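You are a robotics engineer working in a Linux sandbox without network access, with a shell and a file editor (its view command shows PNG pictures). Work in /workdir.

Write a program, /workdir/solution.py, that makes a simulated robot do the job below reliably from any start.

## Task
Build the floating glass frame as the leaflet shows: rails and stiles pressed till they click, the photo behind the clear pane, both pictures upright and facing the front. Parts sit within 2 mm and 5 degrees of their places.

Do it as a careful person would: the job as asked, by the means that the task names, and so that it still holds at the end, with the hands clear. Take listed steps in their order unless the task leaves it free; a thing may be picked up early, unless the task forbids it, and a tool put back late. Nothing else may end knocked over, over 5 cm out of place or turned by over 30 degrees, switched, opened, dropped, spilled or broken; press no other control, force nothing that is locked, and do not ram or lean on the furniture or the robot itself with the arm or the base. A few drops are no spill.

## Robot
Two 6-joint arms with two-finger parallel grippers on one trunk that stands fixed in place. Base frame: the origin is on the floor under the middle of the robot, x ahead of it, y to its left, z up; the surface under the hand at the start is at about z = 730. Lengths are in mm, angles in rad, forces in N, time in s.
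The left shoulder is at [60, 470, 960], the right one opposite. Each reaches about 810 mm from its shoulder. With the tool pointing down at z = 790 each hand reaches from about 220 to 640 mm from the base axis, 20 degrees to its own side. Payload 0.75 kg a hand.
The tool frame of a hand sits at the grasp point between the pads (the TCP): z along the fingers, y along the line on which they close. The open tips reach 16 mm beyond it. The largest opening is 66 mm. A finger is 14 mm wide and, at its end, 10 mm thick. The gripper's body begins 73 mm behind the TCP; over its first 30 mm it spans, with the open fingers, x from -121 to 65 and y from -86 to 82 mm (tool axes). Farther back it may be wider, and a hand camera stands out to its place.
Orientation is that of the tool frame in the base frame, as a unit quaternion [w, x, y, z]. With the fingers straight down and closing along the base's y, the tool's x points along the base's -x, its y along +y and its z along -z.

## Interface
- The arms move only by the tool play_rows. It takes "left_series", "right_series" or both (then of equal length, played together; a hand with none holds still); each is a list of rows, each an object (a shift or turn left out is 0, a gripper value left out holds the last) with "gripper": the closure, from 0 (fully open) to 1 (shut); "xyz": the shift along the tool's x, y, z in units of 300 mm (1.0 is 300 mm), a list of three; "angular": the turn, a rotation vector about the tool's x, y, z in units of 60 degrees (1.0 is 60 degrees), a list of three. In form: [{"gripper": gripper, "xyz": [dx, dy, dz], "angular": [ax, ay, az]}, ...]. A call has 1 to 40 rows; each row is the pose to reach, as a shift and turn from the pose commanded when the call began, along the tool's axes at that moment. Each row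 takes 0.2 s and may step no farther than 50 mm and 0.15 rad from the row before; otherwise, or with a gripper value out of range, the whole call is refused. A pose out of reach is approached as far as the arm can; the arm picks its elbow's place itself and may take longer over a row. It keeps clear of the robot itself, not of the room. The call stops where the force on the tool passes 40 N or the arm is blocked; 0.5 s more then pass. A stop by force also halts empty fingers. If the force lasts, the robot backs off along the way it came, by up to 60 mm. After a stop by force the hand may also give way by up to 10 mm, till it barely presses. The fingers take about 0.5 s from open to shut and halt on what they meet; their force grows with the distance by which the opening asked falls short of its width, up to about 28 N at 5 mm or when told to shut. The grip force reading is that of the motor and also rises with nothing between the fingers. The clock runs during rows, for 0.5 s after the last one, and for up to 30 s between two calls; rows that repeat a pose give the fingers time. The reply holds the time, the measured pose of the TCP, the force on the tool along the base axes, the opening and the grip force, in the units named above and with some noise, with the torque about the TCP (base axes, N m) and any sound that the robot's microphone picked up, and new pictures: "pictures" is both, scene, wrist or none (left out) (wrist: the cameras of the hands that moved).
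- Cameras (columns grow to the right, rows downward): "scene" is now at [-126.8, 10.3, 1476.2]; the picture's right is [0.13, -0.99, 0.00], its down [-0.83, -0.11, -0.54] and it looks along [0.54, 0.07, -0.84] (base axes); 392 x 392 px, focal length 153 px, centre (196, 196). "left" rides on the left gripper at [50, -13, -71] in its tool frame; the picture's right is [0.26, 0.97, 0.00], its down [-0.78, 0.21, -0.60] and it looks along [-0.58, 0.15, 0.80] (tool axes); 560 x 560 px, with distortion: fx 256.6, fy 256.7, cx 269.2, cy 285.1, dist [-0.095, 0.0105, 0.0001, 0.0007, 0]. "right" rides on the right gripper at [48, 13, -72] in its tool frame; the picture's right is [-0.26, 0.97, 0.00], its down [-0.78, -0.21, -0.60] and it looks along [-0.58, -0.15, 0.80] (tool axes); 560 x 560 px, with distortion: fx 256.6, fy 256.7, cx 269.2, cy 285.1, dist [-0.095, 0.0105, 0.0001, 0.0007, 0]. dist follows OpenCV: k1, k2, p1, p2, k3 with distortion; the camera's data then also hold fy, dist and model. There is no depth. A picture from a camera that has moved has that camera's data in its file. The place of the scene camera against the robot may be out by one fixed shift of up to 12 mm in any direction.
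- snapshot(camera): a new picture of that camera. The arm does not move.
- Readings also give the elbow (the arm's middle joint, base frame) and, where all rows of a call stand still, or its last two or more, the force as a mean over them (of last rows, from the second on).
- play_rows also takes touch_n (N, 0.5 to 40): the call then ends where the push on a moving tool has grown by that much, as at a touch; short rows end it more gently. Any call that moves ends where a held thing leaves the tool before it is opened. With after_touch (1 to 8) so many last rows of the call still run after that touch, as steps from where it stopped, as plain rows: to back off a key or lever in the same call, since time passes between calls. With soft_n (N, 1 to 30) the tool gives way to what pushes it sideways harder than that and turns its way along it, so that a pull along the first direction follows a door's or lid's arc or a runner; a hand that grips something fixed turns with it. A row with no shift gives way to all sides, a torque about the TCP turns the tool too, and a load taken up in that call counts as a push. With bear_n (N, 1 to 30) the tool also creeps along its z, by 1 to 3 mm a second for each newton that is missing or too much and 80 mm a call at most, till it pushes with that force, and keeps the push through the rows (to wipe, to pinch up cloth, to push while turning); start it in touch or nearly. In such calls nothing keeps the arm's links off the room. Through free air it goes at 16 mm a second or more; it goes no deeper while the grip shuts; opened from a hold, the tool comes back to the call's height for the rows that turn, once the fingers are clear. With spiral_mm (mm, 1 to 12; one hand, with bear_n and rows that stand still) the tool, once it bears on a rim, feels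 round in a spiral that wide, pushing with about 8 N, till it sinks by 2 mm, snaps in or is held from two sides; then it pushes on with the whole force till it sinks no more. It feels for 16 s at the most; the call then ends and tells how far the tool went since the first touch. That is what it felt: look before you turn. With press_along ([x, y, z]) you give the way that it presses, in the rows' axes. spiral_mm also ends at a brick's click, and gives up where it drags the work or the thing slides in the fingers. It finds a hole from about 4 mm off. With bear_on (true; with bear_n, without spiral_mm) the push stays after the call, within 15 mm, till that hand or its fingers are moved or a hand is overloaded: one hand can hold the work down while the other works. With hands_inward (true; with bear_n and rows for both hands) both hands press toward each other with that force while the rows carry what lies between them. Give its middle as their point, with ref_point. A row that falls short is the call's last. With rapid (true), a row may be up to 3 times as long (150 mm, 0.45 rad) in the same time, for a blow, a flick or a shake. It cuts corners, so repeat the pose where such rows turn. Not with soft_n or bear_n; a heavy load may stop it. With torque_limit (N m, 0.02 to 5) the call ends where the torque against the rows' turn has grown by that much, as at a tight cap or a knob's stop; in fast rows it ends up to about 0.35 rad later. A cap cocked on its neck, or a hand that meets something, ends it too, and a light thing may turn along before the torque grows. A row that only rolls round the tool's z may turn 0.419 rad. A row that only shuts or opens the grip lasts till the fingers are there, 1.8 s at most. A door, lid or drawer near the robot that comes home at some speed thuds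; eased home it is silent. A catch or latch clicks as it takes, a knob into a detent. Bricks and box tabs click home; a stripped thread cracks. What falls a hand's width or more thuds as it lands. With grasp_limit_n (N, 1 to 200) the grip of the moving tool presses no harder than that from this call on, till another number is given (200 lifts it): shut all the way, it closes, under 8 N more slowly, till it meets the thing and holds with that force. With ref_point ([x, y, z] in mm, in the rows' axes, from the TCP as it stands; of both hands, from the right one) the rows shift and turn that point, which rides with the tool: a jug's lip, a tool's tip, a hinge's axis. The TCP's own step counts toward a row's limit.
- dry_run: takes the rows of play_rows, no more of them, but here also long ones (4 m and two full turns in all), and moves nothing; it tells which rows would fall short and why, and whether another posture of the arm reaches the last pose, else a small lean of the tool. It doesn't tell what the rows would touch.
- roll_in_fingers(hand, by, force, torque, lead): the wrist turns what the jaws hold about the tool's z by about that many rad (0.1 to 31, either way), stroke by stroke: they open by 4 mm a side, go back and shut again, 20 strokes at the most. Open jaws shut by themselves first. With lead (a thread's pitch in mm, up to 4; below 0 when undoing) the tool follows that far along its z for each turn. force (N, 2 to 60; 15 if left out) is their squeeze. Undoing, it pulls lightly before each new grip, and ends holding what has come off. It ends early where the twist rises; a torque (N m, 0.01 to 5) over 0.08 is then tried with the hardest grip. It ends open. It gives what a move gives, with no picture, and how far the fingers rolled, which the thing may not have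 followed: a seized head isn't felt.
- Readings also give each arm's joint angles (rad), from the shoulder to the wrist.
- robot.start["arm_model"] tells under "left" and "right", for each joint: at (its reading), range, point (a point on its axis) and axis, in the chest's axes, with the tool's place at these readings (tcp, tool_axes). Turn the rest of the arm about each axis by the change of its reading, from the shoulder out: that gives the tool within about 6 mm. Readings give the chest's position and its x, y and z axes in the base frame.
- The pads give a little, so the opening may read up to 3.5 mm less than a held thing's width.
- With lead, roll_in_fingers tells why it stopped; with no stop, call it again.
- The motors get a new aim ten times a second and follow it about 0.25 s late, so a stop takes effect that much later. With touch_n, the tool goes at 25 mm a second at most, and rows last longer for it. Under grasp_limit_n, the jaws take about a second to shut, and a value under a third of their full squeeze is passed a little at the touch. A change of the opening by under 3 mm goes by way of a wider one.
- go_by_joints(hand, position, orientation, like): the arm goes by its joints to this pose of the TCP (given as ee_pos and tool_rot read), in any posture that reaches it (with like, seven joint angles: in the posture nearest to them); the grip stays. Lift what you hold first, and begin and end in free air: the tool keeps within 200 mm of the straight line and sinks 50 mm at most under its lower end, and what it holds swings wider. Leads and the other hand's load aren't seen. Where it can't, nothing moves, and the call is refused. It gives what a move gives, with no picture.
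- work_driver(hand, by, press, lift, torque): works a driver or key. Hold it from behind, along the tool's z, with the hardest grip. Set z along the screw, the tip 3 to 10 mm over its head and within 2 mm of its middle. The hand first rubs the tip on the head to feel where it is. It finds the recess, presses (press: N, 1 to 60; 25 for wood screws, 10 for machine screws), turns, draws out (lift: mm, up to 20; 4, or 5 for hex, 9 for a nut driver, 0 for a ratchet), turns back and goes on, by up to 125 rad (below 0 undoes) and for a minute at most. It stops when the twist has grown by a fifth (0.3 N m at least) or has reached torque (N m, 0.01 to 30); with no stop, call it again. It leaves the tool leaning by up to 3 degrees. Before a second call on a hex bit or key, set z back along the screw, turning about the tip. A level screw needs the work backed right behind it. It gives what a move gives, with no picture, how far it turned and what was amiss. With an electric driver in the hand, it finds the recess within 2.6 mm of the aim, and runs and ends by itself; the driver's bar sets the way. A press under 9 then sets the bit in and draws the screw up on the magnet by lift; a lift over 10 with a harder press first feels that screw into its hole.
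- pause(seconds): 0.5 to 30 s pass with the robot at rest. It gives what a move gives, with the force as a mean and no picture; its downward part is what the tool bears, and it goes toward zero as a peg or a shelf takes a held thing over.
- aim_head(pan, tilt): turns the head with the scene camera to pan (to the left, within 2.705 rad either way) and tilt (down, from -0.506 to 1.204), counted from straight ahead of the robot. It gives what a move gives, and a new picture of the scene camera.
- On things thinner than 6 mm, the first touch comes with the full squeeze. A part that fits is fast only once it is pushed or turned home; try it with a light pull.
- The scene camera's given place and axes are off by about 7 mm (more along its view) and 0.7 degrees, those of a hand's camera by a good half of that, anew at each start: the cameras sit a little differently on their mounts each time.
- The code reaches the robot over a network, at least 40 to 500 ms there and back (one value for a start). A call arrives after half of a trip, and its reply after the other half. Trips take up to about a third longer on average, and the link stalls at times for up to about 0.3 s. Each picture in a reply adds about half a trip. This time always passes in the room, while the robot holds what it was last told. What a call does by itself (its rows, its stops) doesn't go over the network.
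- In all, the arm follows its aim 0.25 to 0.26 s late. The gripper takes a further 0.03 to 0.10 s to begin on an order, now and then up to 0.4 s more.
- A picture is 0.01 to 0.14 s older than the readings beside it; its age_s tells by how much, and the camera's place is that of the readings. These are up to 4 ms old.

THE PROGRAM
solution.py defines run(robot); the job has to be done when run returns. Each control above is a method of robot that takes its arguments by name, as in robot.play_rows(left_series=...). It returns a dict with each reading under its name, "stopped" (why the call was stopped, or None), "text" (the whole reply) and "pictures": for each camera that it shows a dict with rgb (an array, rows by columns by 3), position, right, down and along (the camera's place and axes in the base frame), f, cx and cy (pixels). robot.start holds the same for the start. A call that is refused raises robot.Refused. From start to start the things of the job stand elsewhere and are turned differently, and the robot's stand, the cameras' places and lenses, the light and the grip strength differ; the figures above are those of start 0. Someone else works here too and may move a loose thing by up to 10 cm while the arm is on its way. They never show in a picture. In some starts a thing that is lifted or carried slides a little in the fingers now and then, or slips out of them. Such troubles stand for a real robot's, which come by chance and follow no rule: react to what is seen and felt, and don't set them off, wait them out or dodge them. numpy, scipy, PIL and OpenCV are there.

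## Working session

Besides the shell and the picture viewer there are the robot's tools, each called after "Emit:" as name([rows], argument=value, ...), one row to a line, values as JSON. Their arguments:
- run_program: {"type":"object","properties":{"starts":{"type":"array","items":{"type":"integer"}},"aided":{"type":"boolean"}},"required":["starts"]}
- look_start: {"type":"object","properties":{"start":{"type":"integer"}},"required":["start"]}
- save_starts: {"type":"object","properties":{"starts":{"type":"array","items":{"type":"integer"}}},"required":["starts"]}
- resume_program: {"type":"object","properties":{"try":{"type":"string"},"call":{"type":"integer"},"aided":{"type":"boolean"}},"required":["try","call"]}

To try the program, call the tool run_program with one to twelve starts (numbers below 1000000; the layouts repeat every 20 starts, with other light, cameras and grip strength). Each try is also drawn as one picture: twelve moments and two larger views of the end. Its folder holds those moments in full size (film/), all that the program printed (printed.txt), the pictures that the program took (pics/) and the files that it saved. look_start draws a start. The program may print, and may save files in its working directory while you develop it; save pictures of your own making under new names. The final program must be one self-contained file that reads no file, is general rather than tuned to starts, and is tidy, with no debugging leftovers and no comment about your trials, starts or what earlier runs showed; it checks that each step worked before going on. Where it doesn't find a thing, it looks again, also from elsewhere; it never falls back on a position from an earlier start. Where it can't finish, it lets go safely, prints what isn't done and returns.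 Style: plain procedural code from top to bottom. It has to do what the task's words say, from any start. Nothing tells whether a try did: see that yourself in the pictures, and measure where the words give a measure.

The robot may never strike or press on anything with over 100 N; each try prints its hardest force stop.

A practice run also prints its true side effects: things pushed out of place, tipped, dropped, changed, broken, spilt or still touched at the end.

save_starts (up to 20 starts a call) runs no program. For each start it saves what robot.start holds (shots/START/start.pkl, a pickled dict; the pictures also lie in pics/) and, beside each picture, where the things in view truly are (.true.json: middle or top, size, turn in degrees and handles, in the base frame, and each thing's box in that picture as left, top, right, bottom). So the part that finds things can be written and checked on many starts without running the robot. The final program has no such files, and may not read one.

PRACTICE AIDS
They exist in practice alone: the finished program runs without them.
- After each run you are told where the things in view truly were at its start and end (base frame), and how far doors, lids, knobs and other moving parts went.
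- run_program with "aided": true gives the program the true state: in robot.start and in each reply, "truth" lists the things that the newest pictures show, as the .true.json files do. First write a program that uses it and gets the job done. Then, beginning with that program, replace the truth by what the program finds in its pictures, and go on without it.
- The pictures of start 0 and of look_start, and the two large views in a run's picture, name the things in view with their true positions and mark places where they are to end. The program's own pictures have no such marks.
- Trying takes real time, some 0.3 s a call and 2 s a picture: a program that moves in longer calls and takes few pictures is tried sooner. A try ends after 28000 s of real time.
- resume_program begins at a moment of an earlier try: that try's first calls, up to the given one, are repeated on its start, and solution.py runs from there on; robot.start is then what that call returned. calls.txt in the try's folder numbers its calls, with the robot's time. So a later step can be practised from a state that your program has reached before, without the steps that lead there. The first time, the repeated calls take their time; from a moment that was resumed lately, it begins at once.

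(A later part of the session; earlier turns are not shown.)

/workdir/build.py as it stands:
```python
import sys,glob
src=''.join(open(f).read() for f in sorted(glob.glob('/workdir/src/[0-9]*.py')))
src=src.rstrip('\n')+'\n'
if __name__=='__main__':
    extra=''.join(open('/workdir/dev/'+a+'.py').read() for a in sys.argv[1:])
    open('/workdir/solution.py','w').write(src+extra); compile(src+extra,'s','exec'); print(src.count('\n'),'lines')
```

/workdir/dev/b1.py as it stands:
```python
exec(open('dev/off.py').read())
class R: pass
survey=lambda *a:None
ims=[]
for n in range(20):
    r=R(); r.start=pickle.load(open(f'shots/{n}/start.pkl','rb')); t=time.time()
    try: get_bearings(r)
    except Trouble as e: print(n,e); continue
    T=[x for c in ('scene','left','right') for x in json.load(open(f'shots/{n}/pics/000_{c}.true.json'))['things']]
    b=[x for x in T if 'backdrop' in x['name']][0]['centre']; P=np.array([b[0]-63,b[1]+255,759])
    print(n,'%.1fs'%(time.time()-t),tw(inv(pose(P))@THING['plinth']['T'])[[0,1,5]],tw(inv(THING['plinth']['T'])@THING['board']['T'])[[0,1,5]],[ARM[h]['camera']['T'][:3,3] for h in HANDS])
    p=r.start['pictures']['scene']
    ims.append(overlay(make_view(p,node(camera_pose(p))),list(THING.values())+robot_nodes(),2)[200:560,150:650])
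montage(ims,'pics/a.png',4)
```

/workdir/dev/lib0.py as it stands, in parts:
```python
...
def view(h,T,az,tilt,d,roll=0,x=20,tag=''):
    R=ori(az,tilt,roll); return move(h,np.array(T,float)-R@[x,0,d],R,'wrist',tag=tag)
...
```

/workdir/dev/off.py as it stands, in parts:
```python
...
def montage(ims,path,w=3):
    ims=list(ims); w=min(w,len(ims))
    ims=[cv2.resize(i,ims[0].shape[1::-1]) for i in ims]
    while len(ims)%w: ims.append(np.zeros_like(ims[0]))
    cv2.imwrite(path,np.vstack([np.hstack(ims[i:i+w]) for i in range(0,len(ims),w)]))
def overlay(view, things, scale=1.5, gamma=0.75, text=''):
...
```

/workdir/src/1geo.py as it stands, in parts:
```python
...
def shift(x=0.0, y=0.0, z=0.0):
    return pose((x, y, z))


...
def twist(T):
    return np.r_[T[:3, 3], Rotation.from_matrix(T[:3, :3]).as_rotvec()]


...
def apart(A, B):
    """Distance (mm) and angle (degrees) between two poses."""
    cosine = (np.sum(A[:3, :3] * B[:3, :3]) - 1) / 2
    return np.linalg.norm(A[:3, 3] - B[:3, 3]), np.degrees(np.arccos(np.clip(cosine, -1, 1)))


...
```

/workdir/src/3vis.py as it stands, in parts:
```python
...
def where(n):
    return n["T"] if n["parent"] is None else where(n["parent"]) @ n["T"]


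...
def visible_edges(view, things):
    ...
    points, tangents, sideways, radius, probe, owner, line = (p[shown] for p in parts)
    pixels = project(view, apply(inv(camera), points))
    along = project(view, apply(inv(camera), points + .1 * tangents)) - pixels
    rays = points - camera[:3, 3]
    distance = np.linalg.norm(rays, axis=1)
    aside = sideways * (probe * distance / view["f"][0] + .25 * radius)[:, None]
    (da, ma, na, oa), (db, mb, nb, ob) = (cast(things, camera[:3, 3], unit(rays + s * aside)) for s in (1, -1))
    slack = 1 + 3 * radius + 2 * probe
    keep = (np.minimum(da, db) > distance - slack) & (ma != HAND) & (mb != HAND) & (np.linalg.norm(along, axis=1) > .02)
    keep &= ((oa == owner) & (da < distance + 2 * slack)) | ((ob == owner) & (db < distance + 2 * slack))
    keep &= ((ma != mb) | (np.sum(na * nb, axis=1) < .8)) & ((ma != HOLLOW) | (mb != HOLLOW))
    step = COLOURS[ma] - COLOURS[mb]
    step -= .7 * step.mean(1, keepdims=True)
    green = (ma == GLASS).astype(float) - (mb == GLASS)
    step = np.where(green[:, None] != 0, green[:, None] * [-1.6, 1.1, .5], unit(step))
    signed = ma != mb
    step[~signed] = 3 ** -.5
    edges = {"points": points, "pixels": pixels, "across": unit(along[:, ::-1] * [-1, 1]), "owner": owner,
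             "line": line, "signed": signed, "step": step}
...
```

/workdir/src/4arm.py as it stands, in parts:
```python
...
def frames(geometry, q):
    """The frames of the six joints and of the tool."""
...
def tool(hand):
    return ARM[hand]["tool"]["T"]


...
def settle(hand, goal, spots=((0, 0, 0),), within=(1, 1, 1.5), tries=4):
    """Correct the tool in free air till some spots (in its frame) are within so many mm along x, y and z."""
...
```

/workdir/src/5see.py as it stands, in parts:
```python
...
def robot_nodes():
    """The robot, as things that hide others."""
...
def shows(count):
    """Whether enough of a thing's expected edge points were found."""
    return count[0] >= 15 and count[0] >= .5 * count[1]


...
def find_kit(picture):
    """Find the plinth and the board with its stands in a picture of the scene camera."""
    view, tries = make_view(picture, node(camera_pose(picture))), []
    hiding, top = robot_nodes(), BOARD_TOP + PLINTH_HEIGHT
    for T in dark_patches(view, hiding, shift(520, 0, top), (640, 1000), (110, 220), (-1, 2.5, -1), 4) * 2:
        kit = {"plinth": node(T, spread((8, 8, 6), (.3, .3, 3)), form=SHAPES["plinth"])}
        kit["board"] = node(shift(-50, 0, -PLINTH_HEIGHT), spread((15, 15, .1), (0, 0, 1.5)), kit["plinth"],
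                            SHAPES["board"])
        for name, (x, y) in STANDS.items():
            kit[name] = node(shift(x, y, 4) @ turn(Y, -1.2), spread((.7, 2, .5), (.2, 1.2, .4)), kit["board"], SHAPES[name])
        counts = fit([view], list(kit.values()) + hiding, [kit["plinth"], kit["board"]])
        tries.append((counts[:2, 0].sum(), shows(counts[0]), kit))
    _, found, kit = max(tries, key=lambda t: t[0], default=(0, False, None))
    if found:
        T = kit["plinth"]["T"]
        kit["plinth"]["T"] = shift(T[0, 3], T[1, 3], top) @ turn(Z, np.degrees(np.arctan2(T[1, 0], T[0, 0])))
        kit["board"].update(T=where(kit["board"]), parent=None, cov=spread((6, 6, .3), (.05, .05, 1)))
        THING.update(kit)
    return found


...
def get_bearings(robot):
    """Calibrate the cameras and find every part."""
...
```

View /workdir/pics/a.png

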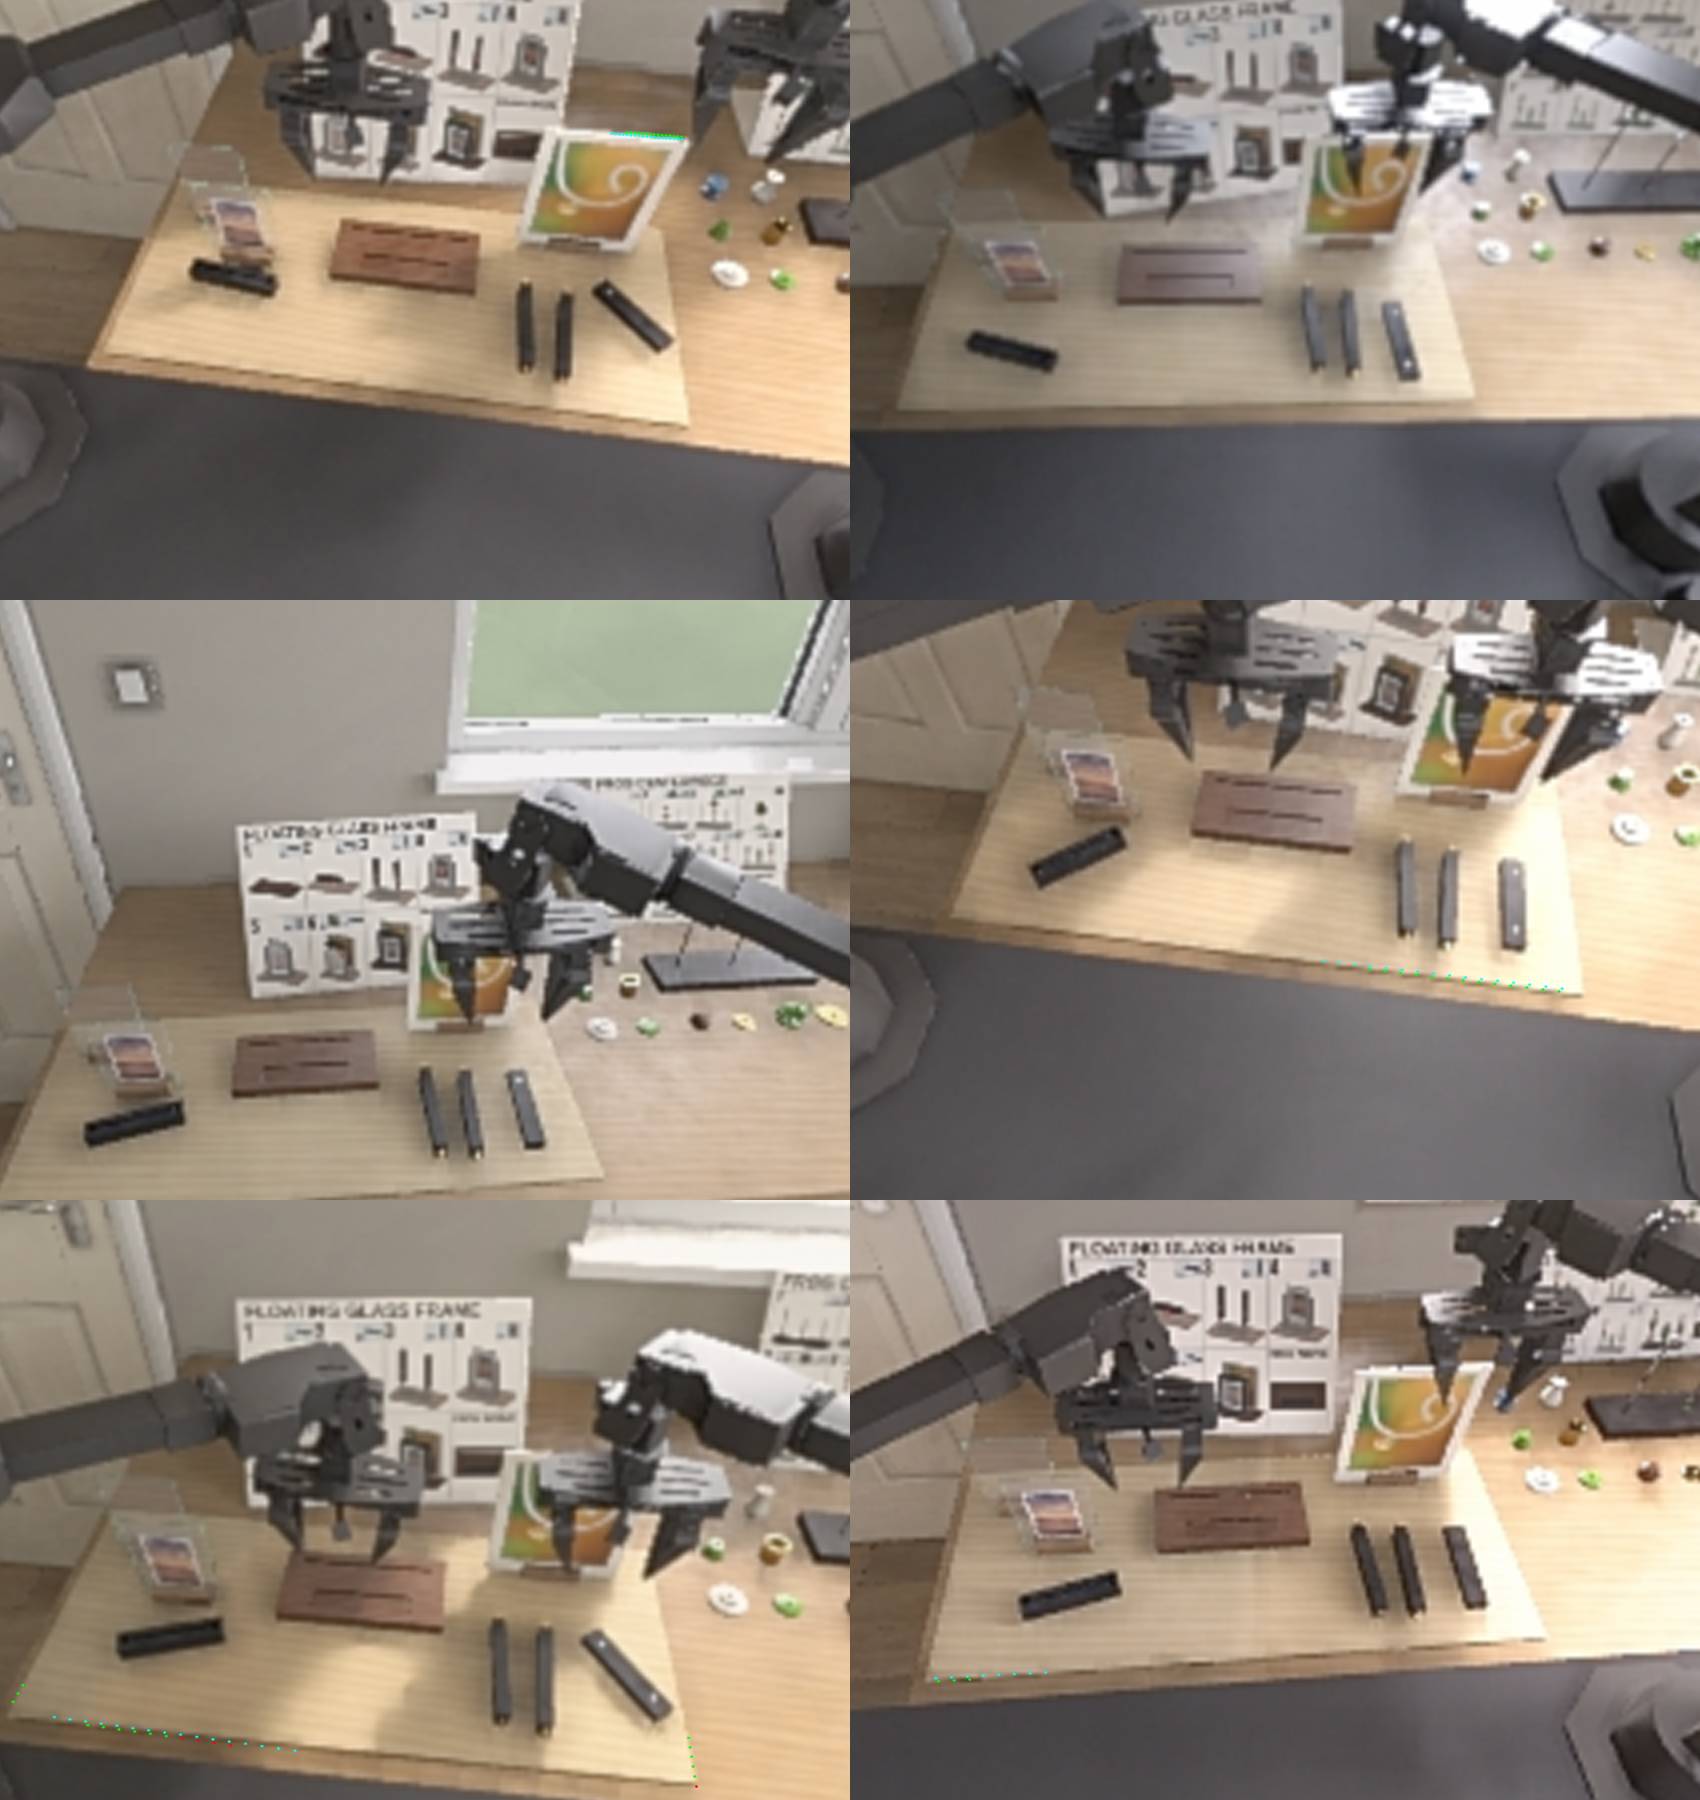

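```bash
cd /workdir && python - <<'E'
s=open('src/3vis.py').read()
s=s.replace(''' & (ma != HAND) & (mb != HAND) & (np.linalg.norm(along, axis=1) > .02)
''',''' & (ma != HAND) & (mb != HAND)
    keep &= np.linalg.norm(along, axis=1) * distance / view["f"][0] > .02
''')
open('src/3vis.py','w').write(s)
s=open('src/5see.py').read()
s=s.replace('(-1, 2.5, -1), 4) * 2','(-1, 2.5, -1), 3) * 2').replace("tries.append((counts[:2, 0].sum(), shows(counts[0]), kit))","tries.append((np.sum(counts[:, :1] - 2 * np.diff(counts)), shows(counts[0]), kit))")
open('src/5see.py','w').write(s)
E
sed -i 's/^survey=lambda \*a:None/survey=lambda *a:None\ncalibrate_camera=lambda *a:None/; s/,\[ARM\[h\]\[.camera.\].*$/)/' dev/b1.py; python dev/b1.py
```

```text
0 3.1s [ 8.32  4.25 -0.65] [-50.71  -1.39   1.11]
1 3.1s [ 1.18  0.29 -0.05] [-50.61   1.74   0.89]
2 3.0s [13.71  7.45  0.6 ] [-49.9    1.61   0.18]
3 3.0s [4.23 2.29 0.14] [-52.02   1.77   1.08]
4 3.0s [ 7.12 10.73  0.36] [-51.44   0.     0.88]
5 3.0s [  4.17 -14.16  -0.26] [-48.2    1.29   1.15]
6 3.1s [-5.33  2.14  0.08] [-50.57  -2.05   1.45]
7 2.9s [ -2.95 -12.85  -0.4 ] [-49.94   1.55   1.2 ]
8 3.5s [-1.88 -1.31 -0.04] [-48.58   2.83   0.57]
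9 3.1s [ 1.66  6.91 -0.27] [-47.86   3.59   0.61]
10 3.1s [ -4.25 -12.53   0.37] [-49.69  -1.34   1.1 ]
11 3.0s [ 9.3  -4.18  0.68] [-50.57   0.18   0.53]
12 3.1s [-5.19 -6.6  -0.51] [-49.53   1.75   1.15]
13 3.0s [ -0.93 -15.    -0.26] [-50.47  -0.32   1.49]
14 3.0s [-5.67 -5.18 -0.29] [-50.06   1.32   0.85]
15 3.0s [-6.43 -4.77 -0.92] [-50.17   0.03   0.97]
16 3.0s [-11.55 -13.51   0.11] [-51.79  -1.52   1.92]
17 3.0s [-13.29   1.48   0.17] [-50.58   1.58   0.8 ]
18 3.0s [ 2.49 10.65 -0.27] [-49.37   3.23   0.85]
19 3.0s [-13.83   6.45   0.05] [-50.04  -0.9    1.22]
```

View /workdir/pics/a.png

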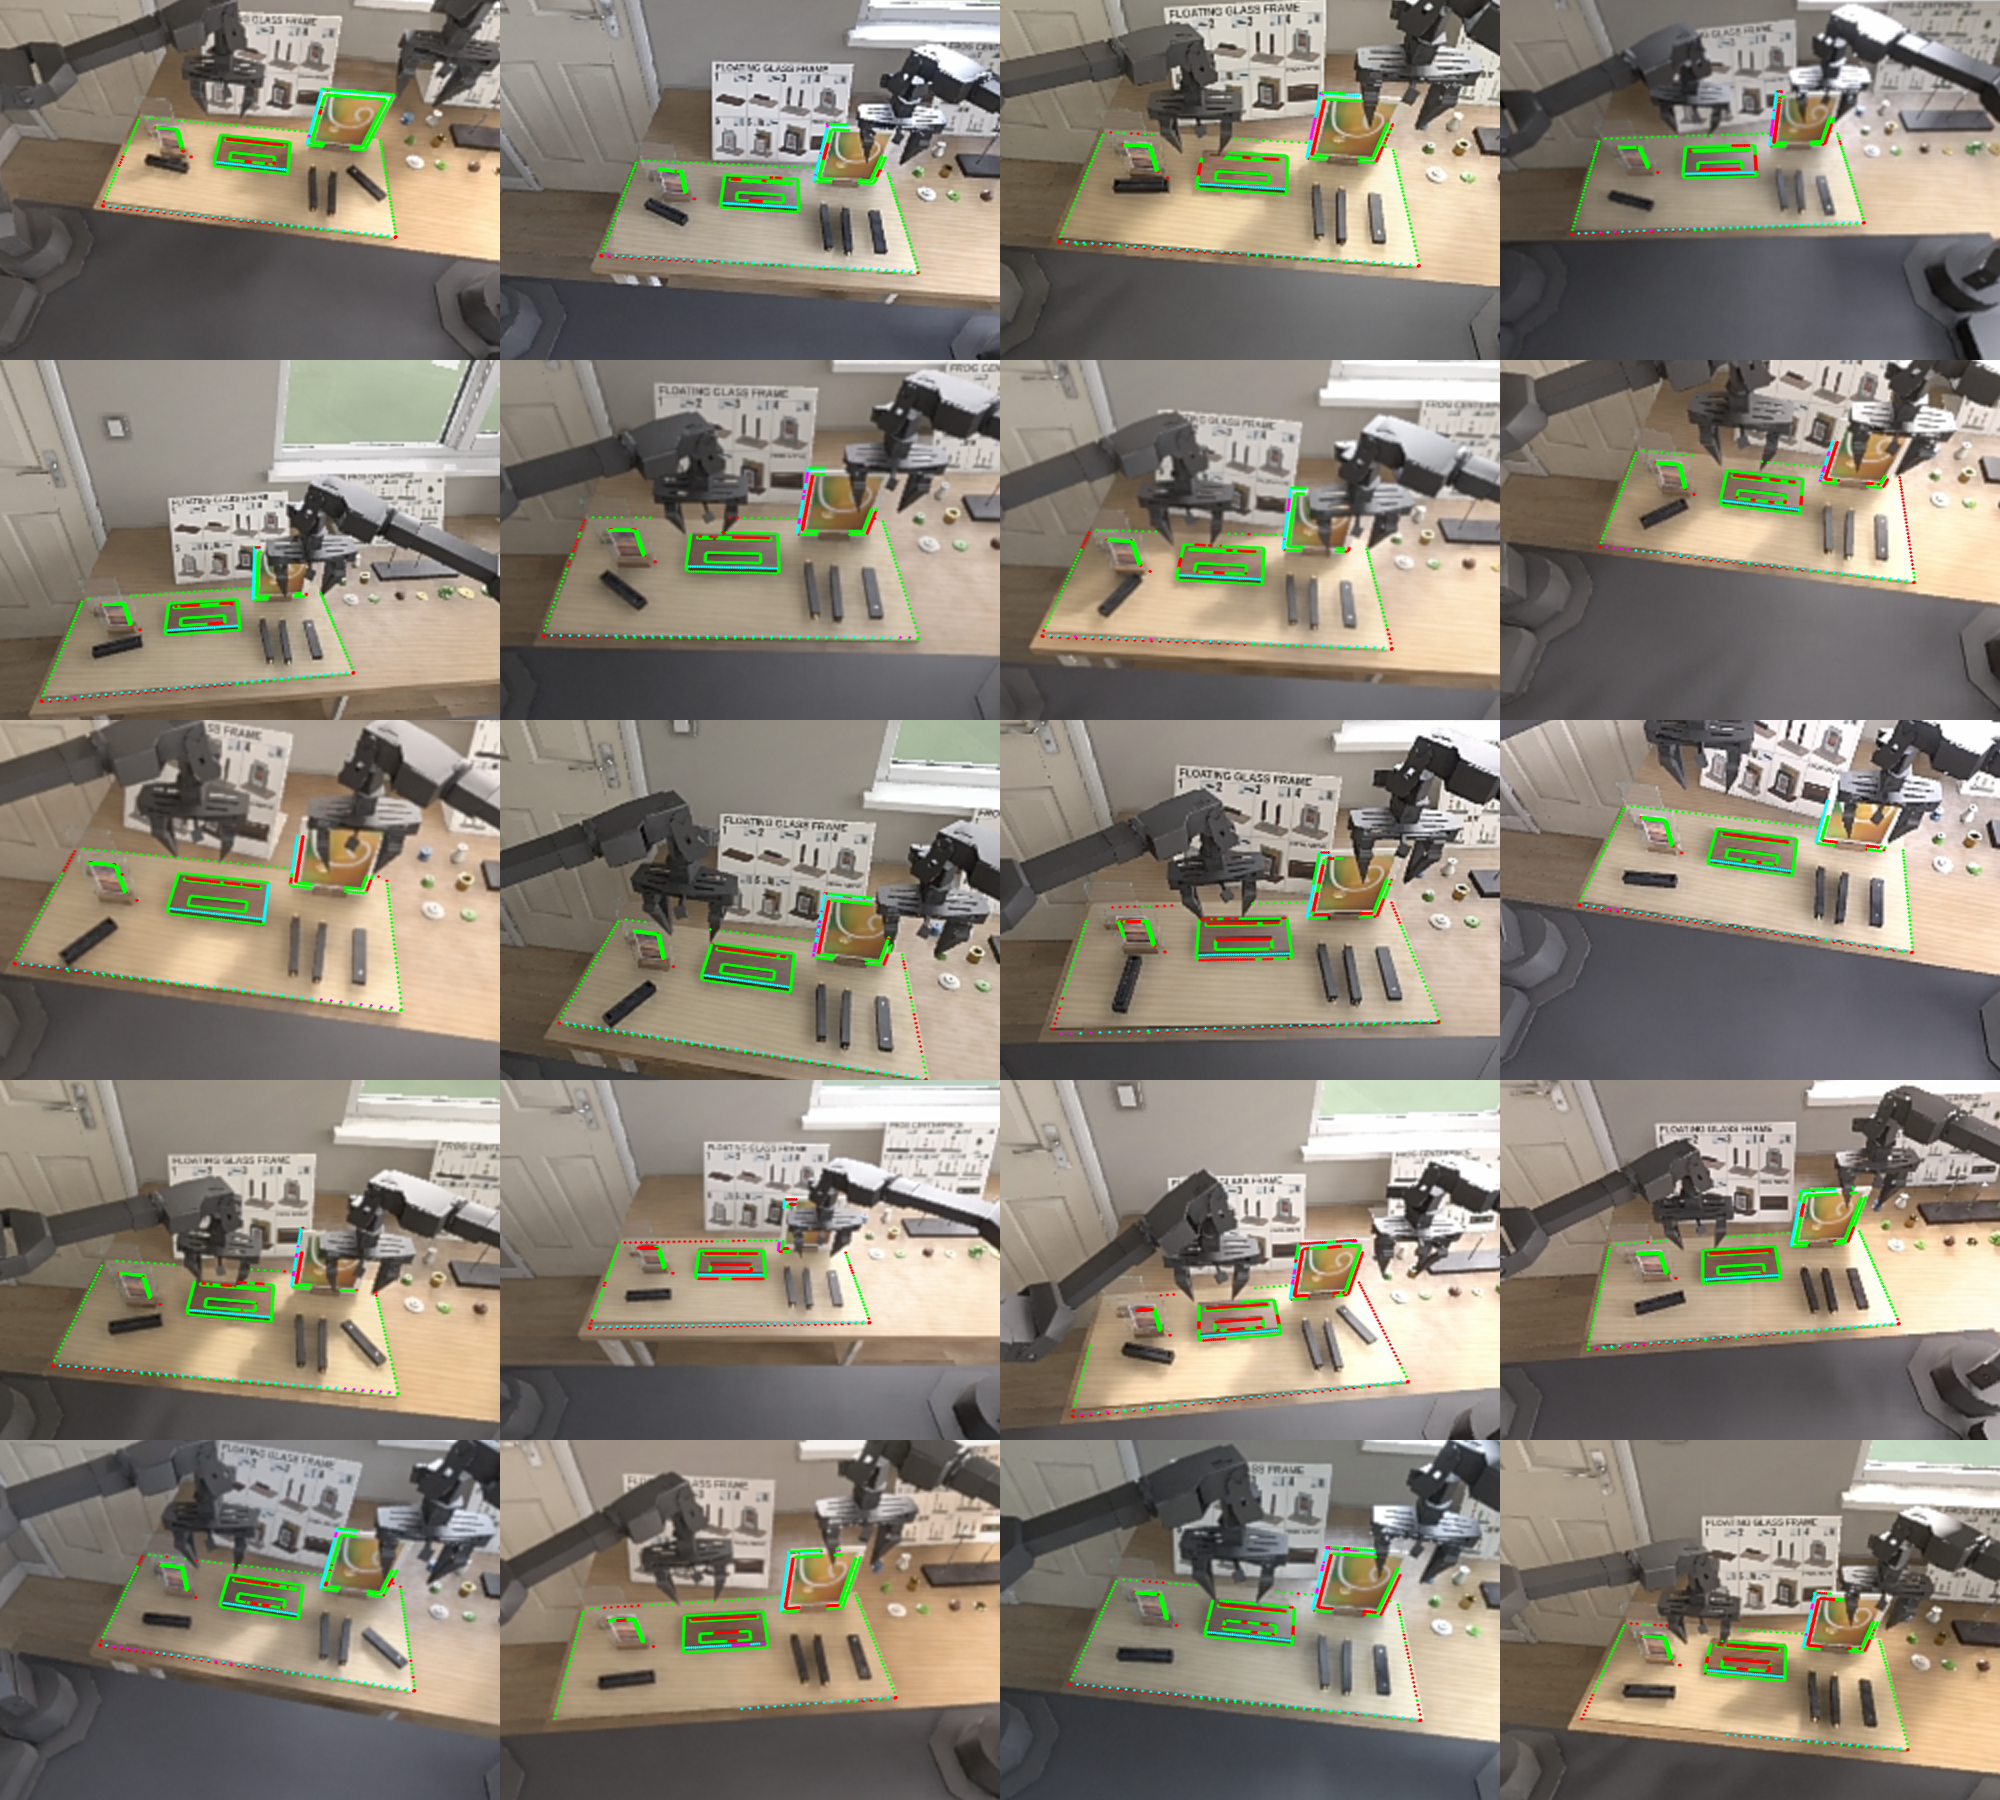

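```bash
cd /workdir && cat > dev/dbg2.py <<'E'


# ======== DEBUG HARNESS (not part of the solution)
import pickle, time, io, os, traceback
np.set_printoptions(precision=2, suppress=True, linewidth=220)
DBG = {'n': 0, 'rgb': {}, 't0': time.time(), 't': 0, 'off': False}
def tw(T):
    d = twist(T); return np.r_[d[:3], np.degrees(d[3:])].round(2)
def sd(n):
    d = np.sqrt(np.diag(n['cov'])); return np.r_[d[:3], np.degrees(d[3:])].round(2)
def P(*a): print('[%d %.0fs]' % (DBG['n'], DBG['t']), *a, flush=True)
_make_view = make_view
def make_view(picture, camera_node):
    v = _make_view(picture, camera_node); v['call'] = DBG['n']
    DBG['rgb'][id(v['image'])] = (v['image'], cv2.imencode('.png', picture['rgb'])[1])
    for k in list(DBG['rgb'])[:-8]:
        if not any(a.get('view', {}).get('image') is DBG['rgb'][k][0] for a in ARM.values()): del DBG['rgb'][k]
    return v
class _Pk(pickle.Pickler):
    def persistent_id(self, o):
        if isinstance(o, dict) and 'tangents' in o:
            for k, s in SHAPES.items():
                if s is o: return ('s', k)
        if isinstance(o, np.ndarray) and id(o) in DBG['rgb']: return ('i', DBG['rgb'][id(o)][1].tobytes())
class _Up(pickle.Unpickler):
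    def persistent_load(self, p):
        if p[0] == 's': return SHAPES[p[1]]
        b = np.frombuffer(p[1], np.uint8); im = cv2.GaussianBlur(cv2.imdecode(b, 1).astype(np.float32), (0, 0), .5) + 12
        DBG['rgb'][id(im)] = (im, b); return im
def dump(tag, **extra):
    if DBG['off']: return
    with open('%s_%03d.pkl' % (tag, DBG['n']), 'wb') as f:
        _Pk(f).dump({'ARM': ARM, 'THING': THING, 'n': DBG['n'], 'JOB': {k: v for k, v in ROBOT.items() if k != 'robot'}, **extra})
def load(path):
    d = _Up(open(path, 'rb')).load()
    ARM.clear(); ARM.update(d['ARM']); THING.clear(); THING.update(d['THING']); ROBOT.update(d['JOB']); DBG['n'] = d['n']
    return d
_call = call
def call(control, **a):
    r = _call(control, **a); DBG['n'] += 1; DBG['t'] = r.get('t', DBG['t'])
    if control != 'snapshot':
        hs = [h for h in HANDS if h + '_series' in a] or [a.get('hand', 'left')]; h = hs[0]
        extra = [l for l in r['text'].split('\n') if not l.startswith(('left_', 'right_', 'chest', 'head', 't:')) and 'joints allow' not in l]
        P('   ', h[0], len(a.get(h + '_series', [])), {k: v for k, v in a.items() if 'series' not in k} or '', 'at', tool(h)[:3, 3], 'F', r[h + '_contact_force'], 'op', r[h + '_opening'], r['stopped'] or '', extra or '', {k: r[k] for k in r if 'sound' in k} or '')
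    return r
_play = play
def play(hand, postures, **k):
    r = _play(hand, postures, **k); G = frames(ARM[hand]['geometry'], postures[-1])[-1]
    P('        miss', tool(hand)[:3, 3] - G[:3, 3], np.degrees(twist(tool(hand) @ inv(G))[3:]), 'dq', np.degrees(ARM[hand]['q'] - postures[-1]), 'side', ARM[hand]['side'].astype(int))
    return r
_interpret = interpret
def interpret(views, wanted=(), **k):
    hands = [h for h in HANDS if any(v is ARM[h]['view'] for v in views)]
    dump('look', hands=hands, wanted=wanted, k=k)
    T0 = {h: tool(h) for h in HANDS}; W0 = {n: t['T'] for n, t in THING.items()}; t = time.process_time()
    c = _interpret(views, wanted, **k)
    P('LOOK', hands, wanted, '%.1fs' % (time.process_time() - t), ' '.join('%s %d/%d' % (n[:6], *v) for n, v in c.items() if v[1]))
    for h in hands: P('      innov', h[0], tw(inv(T0[h]) @ tool(h)), 'sd', sd(ARM[h]['tool']))
    for n, th in THING.items():
        m = apart(W0[n], th['T'])
        if n in wanted or m[0] > 1 or m[1] > 1: P('      ', n, 'moved', tw(inv(W0[n]) @ th['T']), 'at', tw(inv(where(THING['plinth'])) @ where(th)), 'sd', sd(th))
    dump('seen', hands=hands)
    return c
def guarded(f):
    def run(robot):
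        try: f(robot)
        except Exception: P(traceback.format_exc())
        P('END real %.0f s, cpu %.0f s' % (time.time() - DBG['t0'], time.process_time()))
    return run
E
cat > dev/t5.py <<'E'
@guarded
def run(robot):
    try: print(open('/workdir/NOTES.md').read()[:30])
    except Exception as e: print('no read', e)
    get_bearings(robot)
    for n,t in THING.items(): P(n, tw(inv(where(THING['plinth'])) @ where(t)), sd(t))
    dump('state')
    for h in HANDS:
        T=tool(h)@shift(5,5,20)
        settle(h,T,within=(.3,.3,.5),tries=6)
E
cat > dev/show.py <<'E'
# show.py RUN n n n : overlays of the fitted state after the looks at these calls
exec(open('dev/off.py').read()); exec(open('dev/dbg2.py').read()); DBG['off']=True
import glob
run=glob.glob('runs/%s*'%sys.argv[1])[0]; ims=[]
ns=[a for a in sys.argv[2:] if a[0]!='-']
for f in ([f'{run}/seen_{int(a):03d}.pkl' for a in ns] or sorted(glob.glob(run+'/seen_*.pkl'))):
    d=load(f)
    for h in d['hands']: ims.append(overlay(ARM[h]['view'],list(THING.values())+robot_nodes(),1.5 if '-b' in sys.argv else 1,text='%d %s'%(d['n'],h)))
montage(ims,'pics/a.png',2 if '-b' in sys.argv else 3 if len(ims)<10 else 4)
E
python build.py dbg2 t5
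```

```text
983 lines
```

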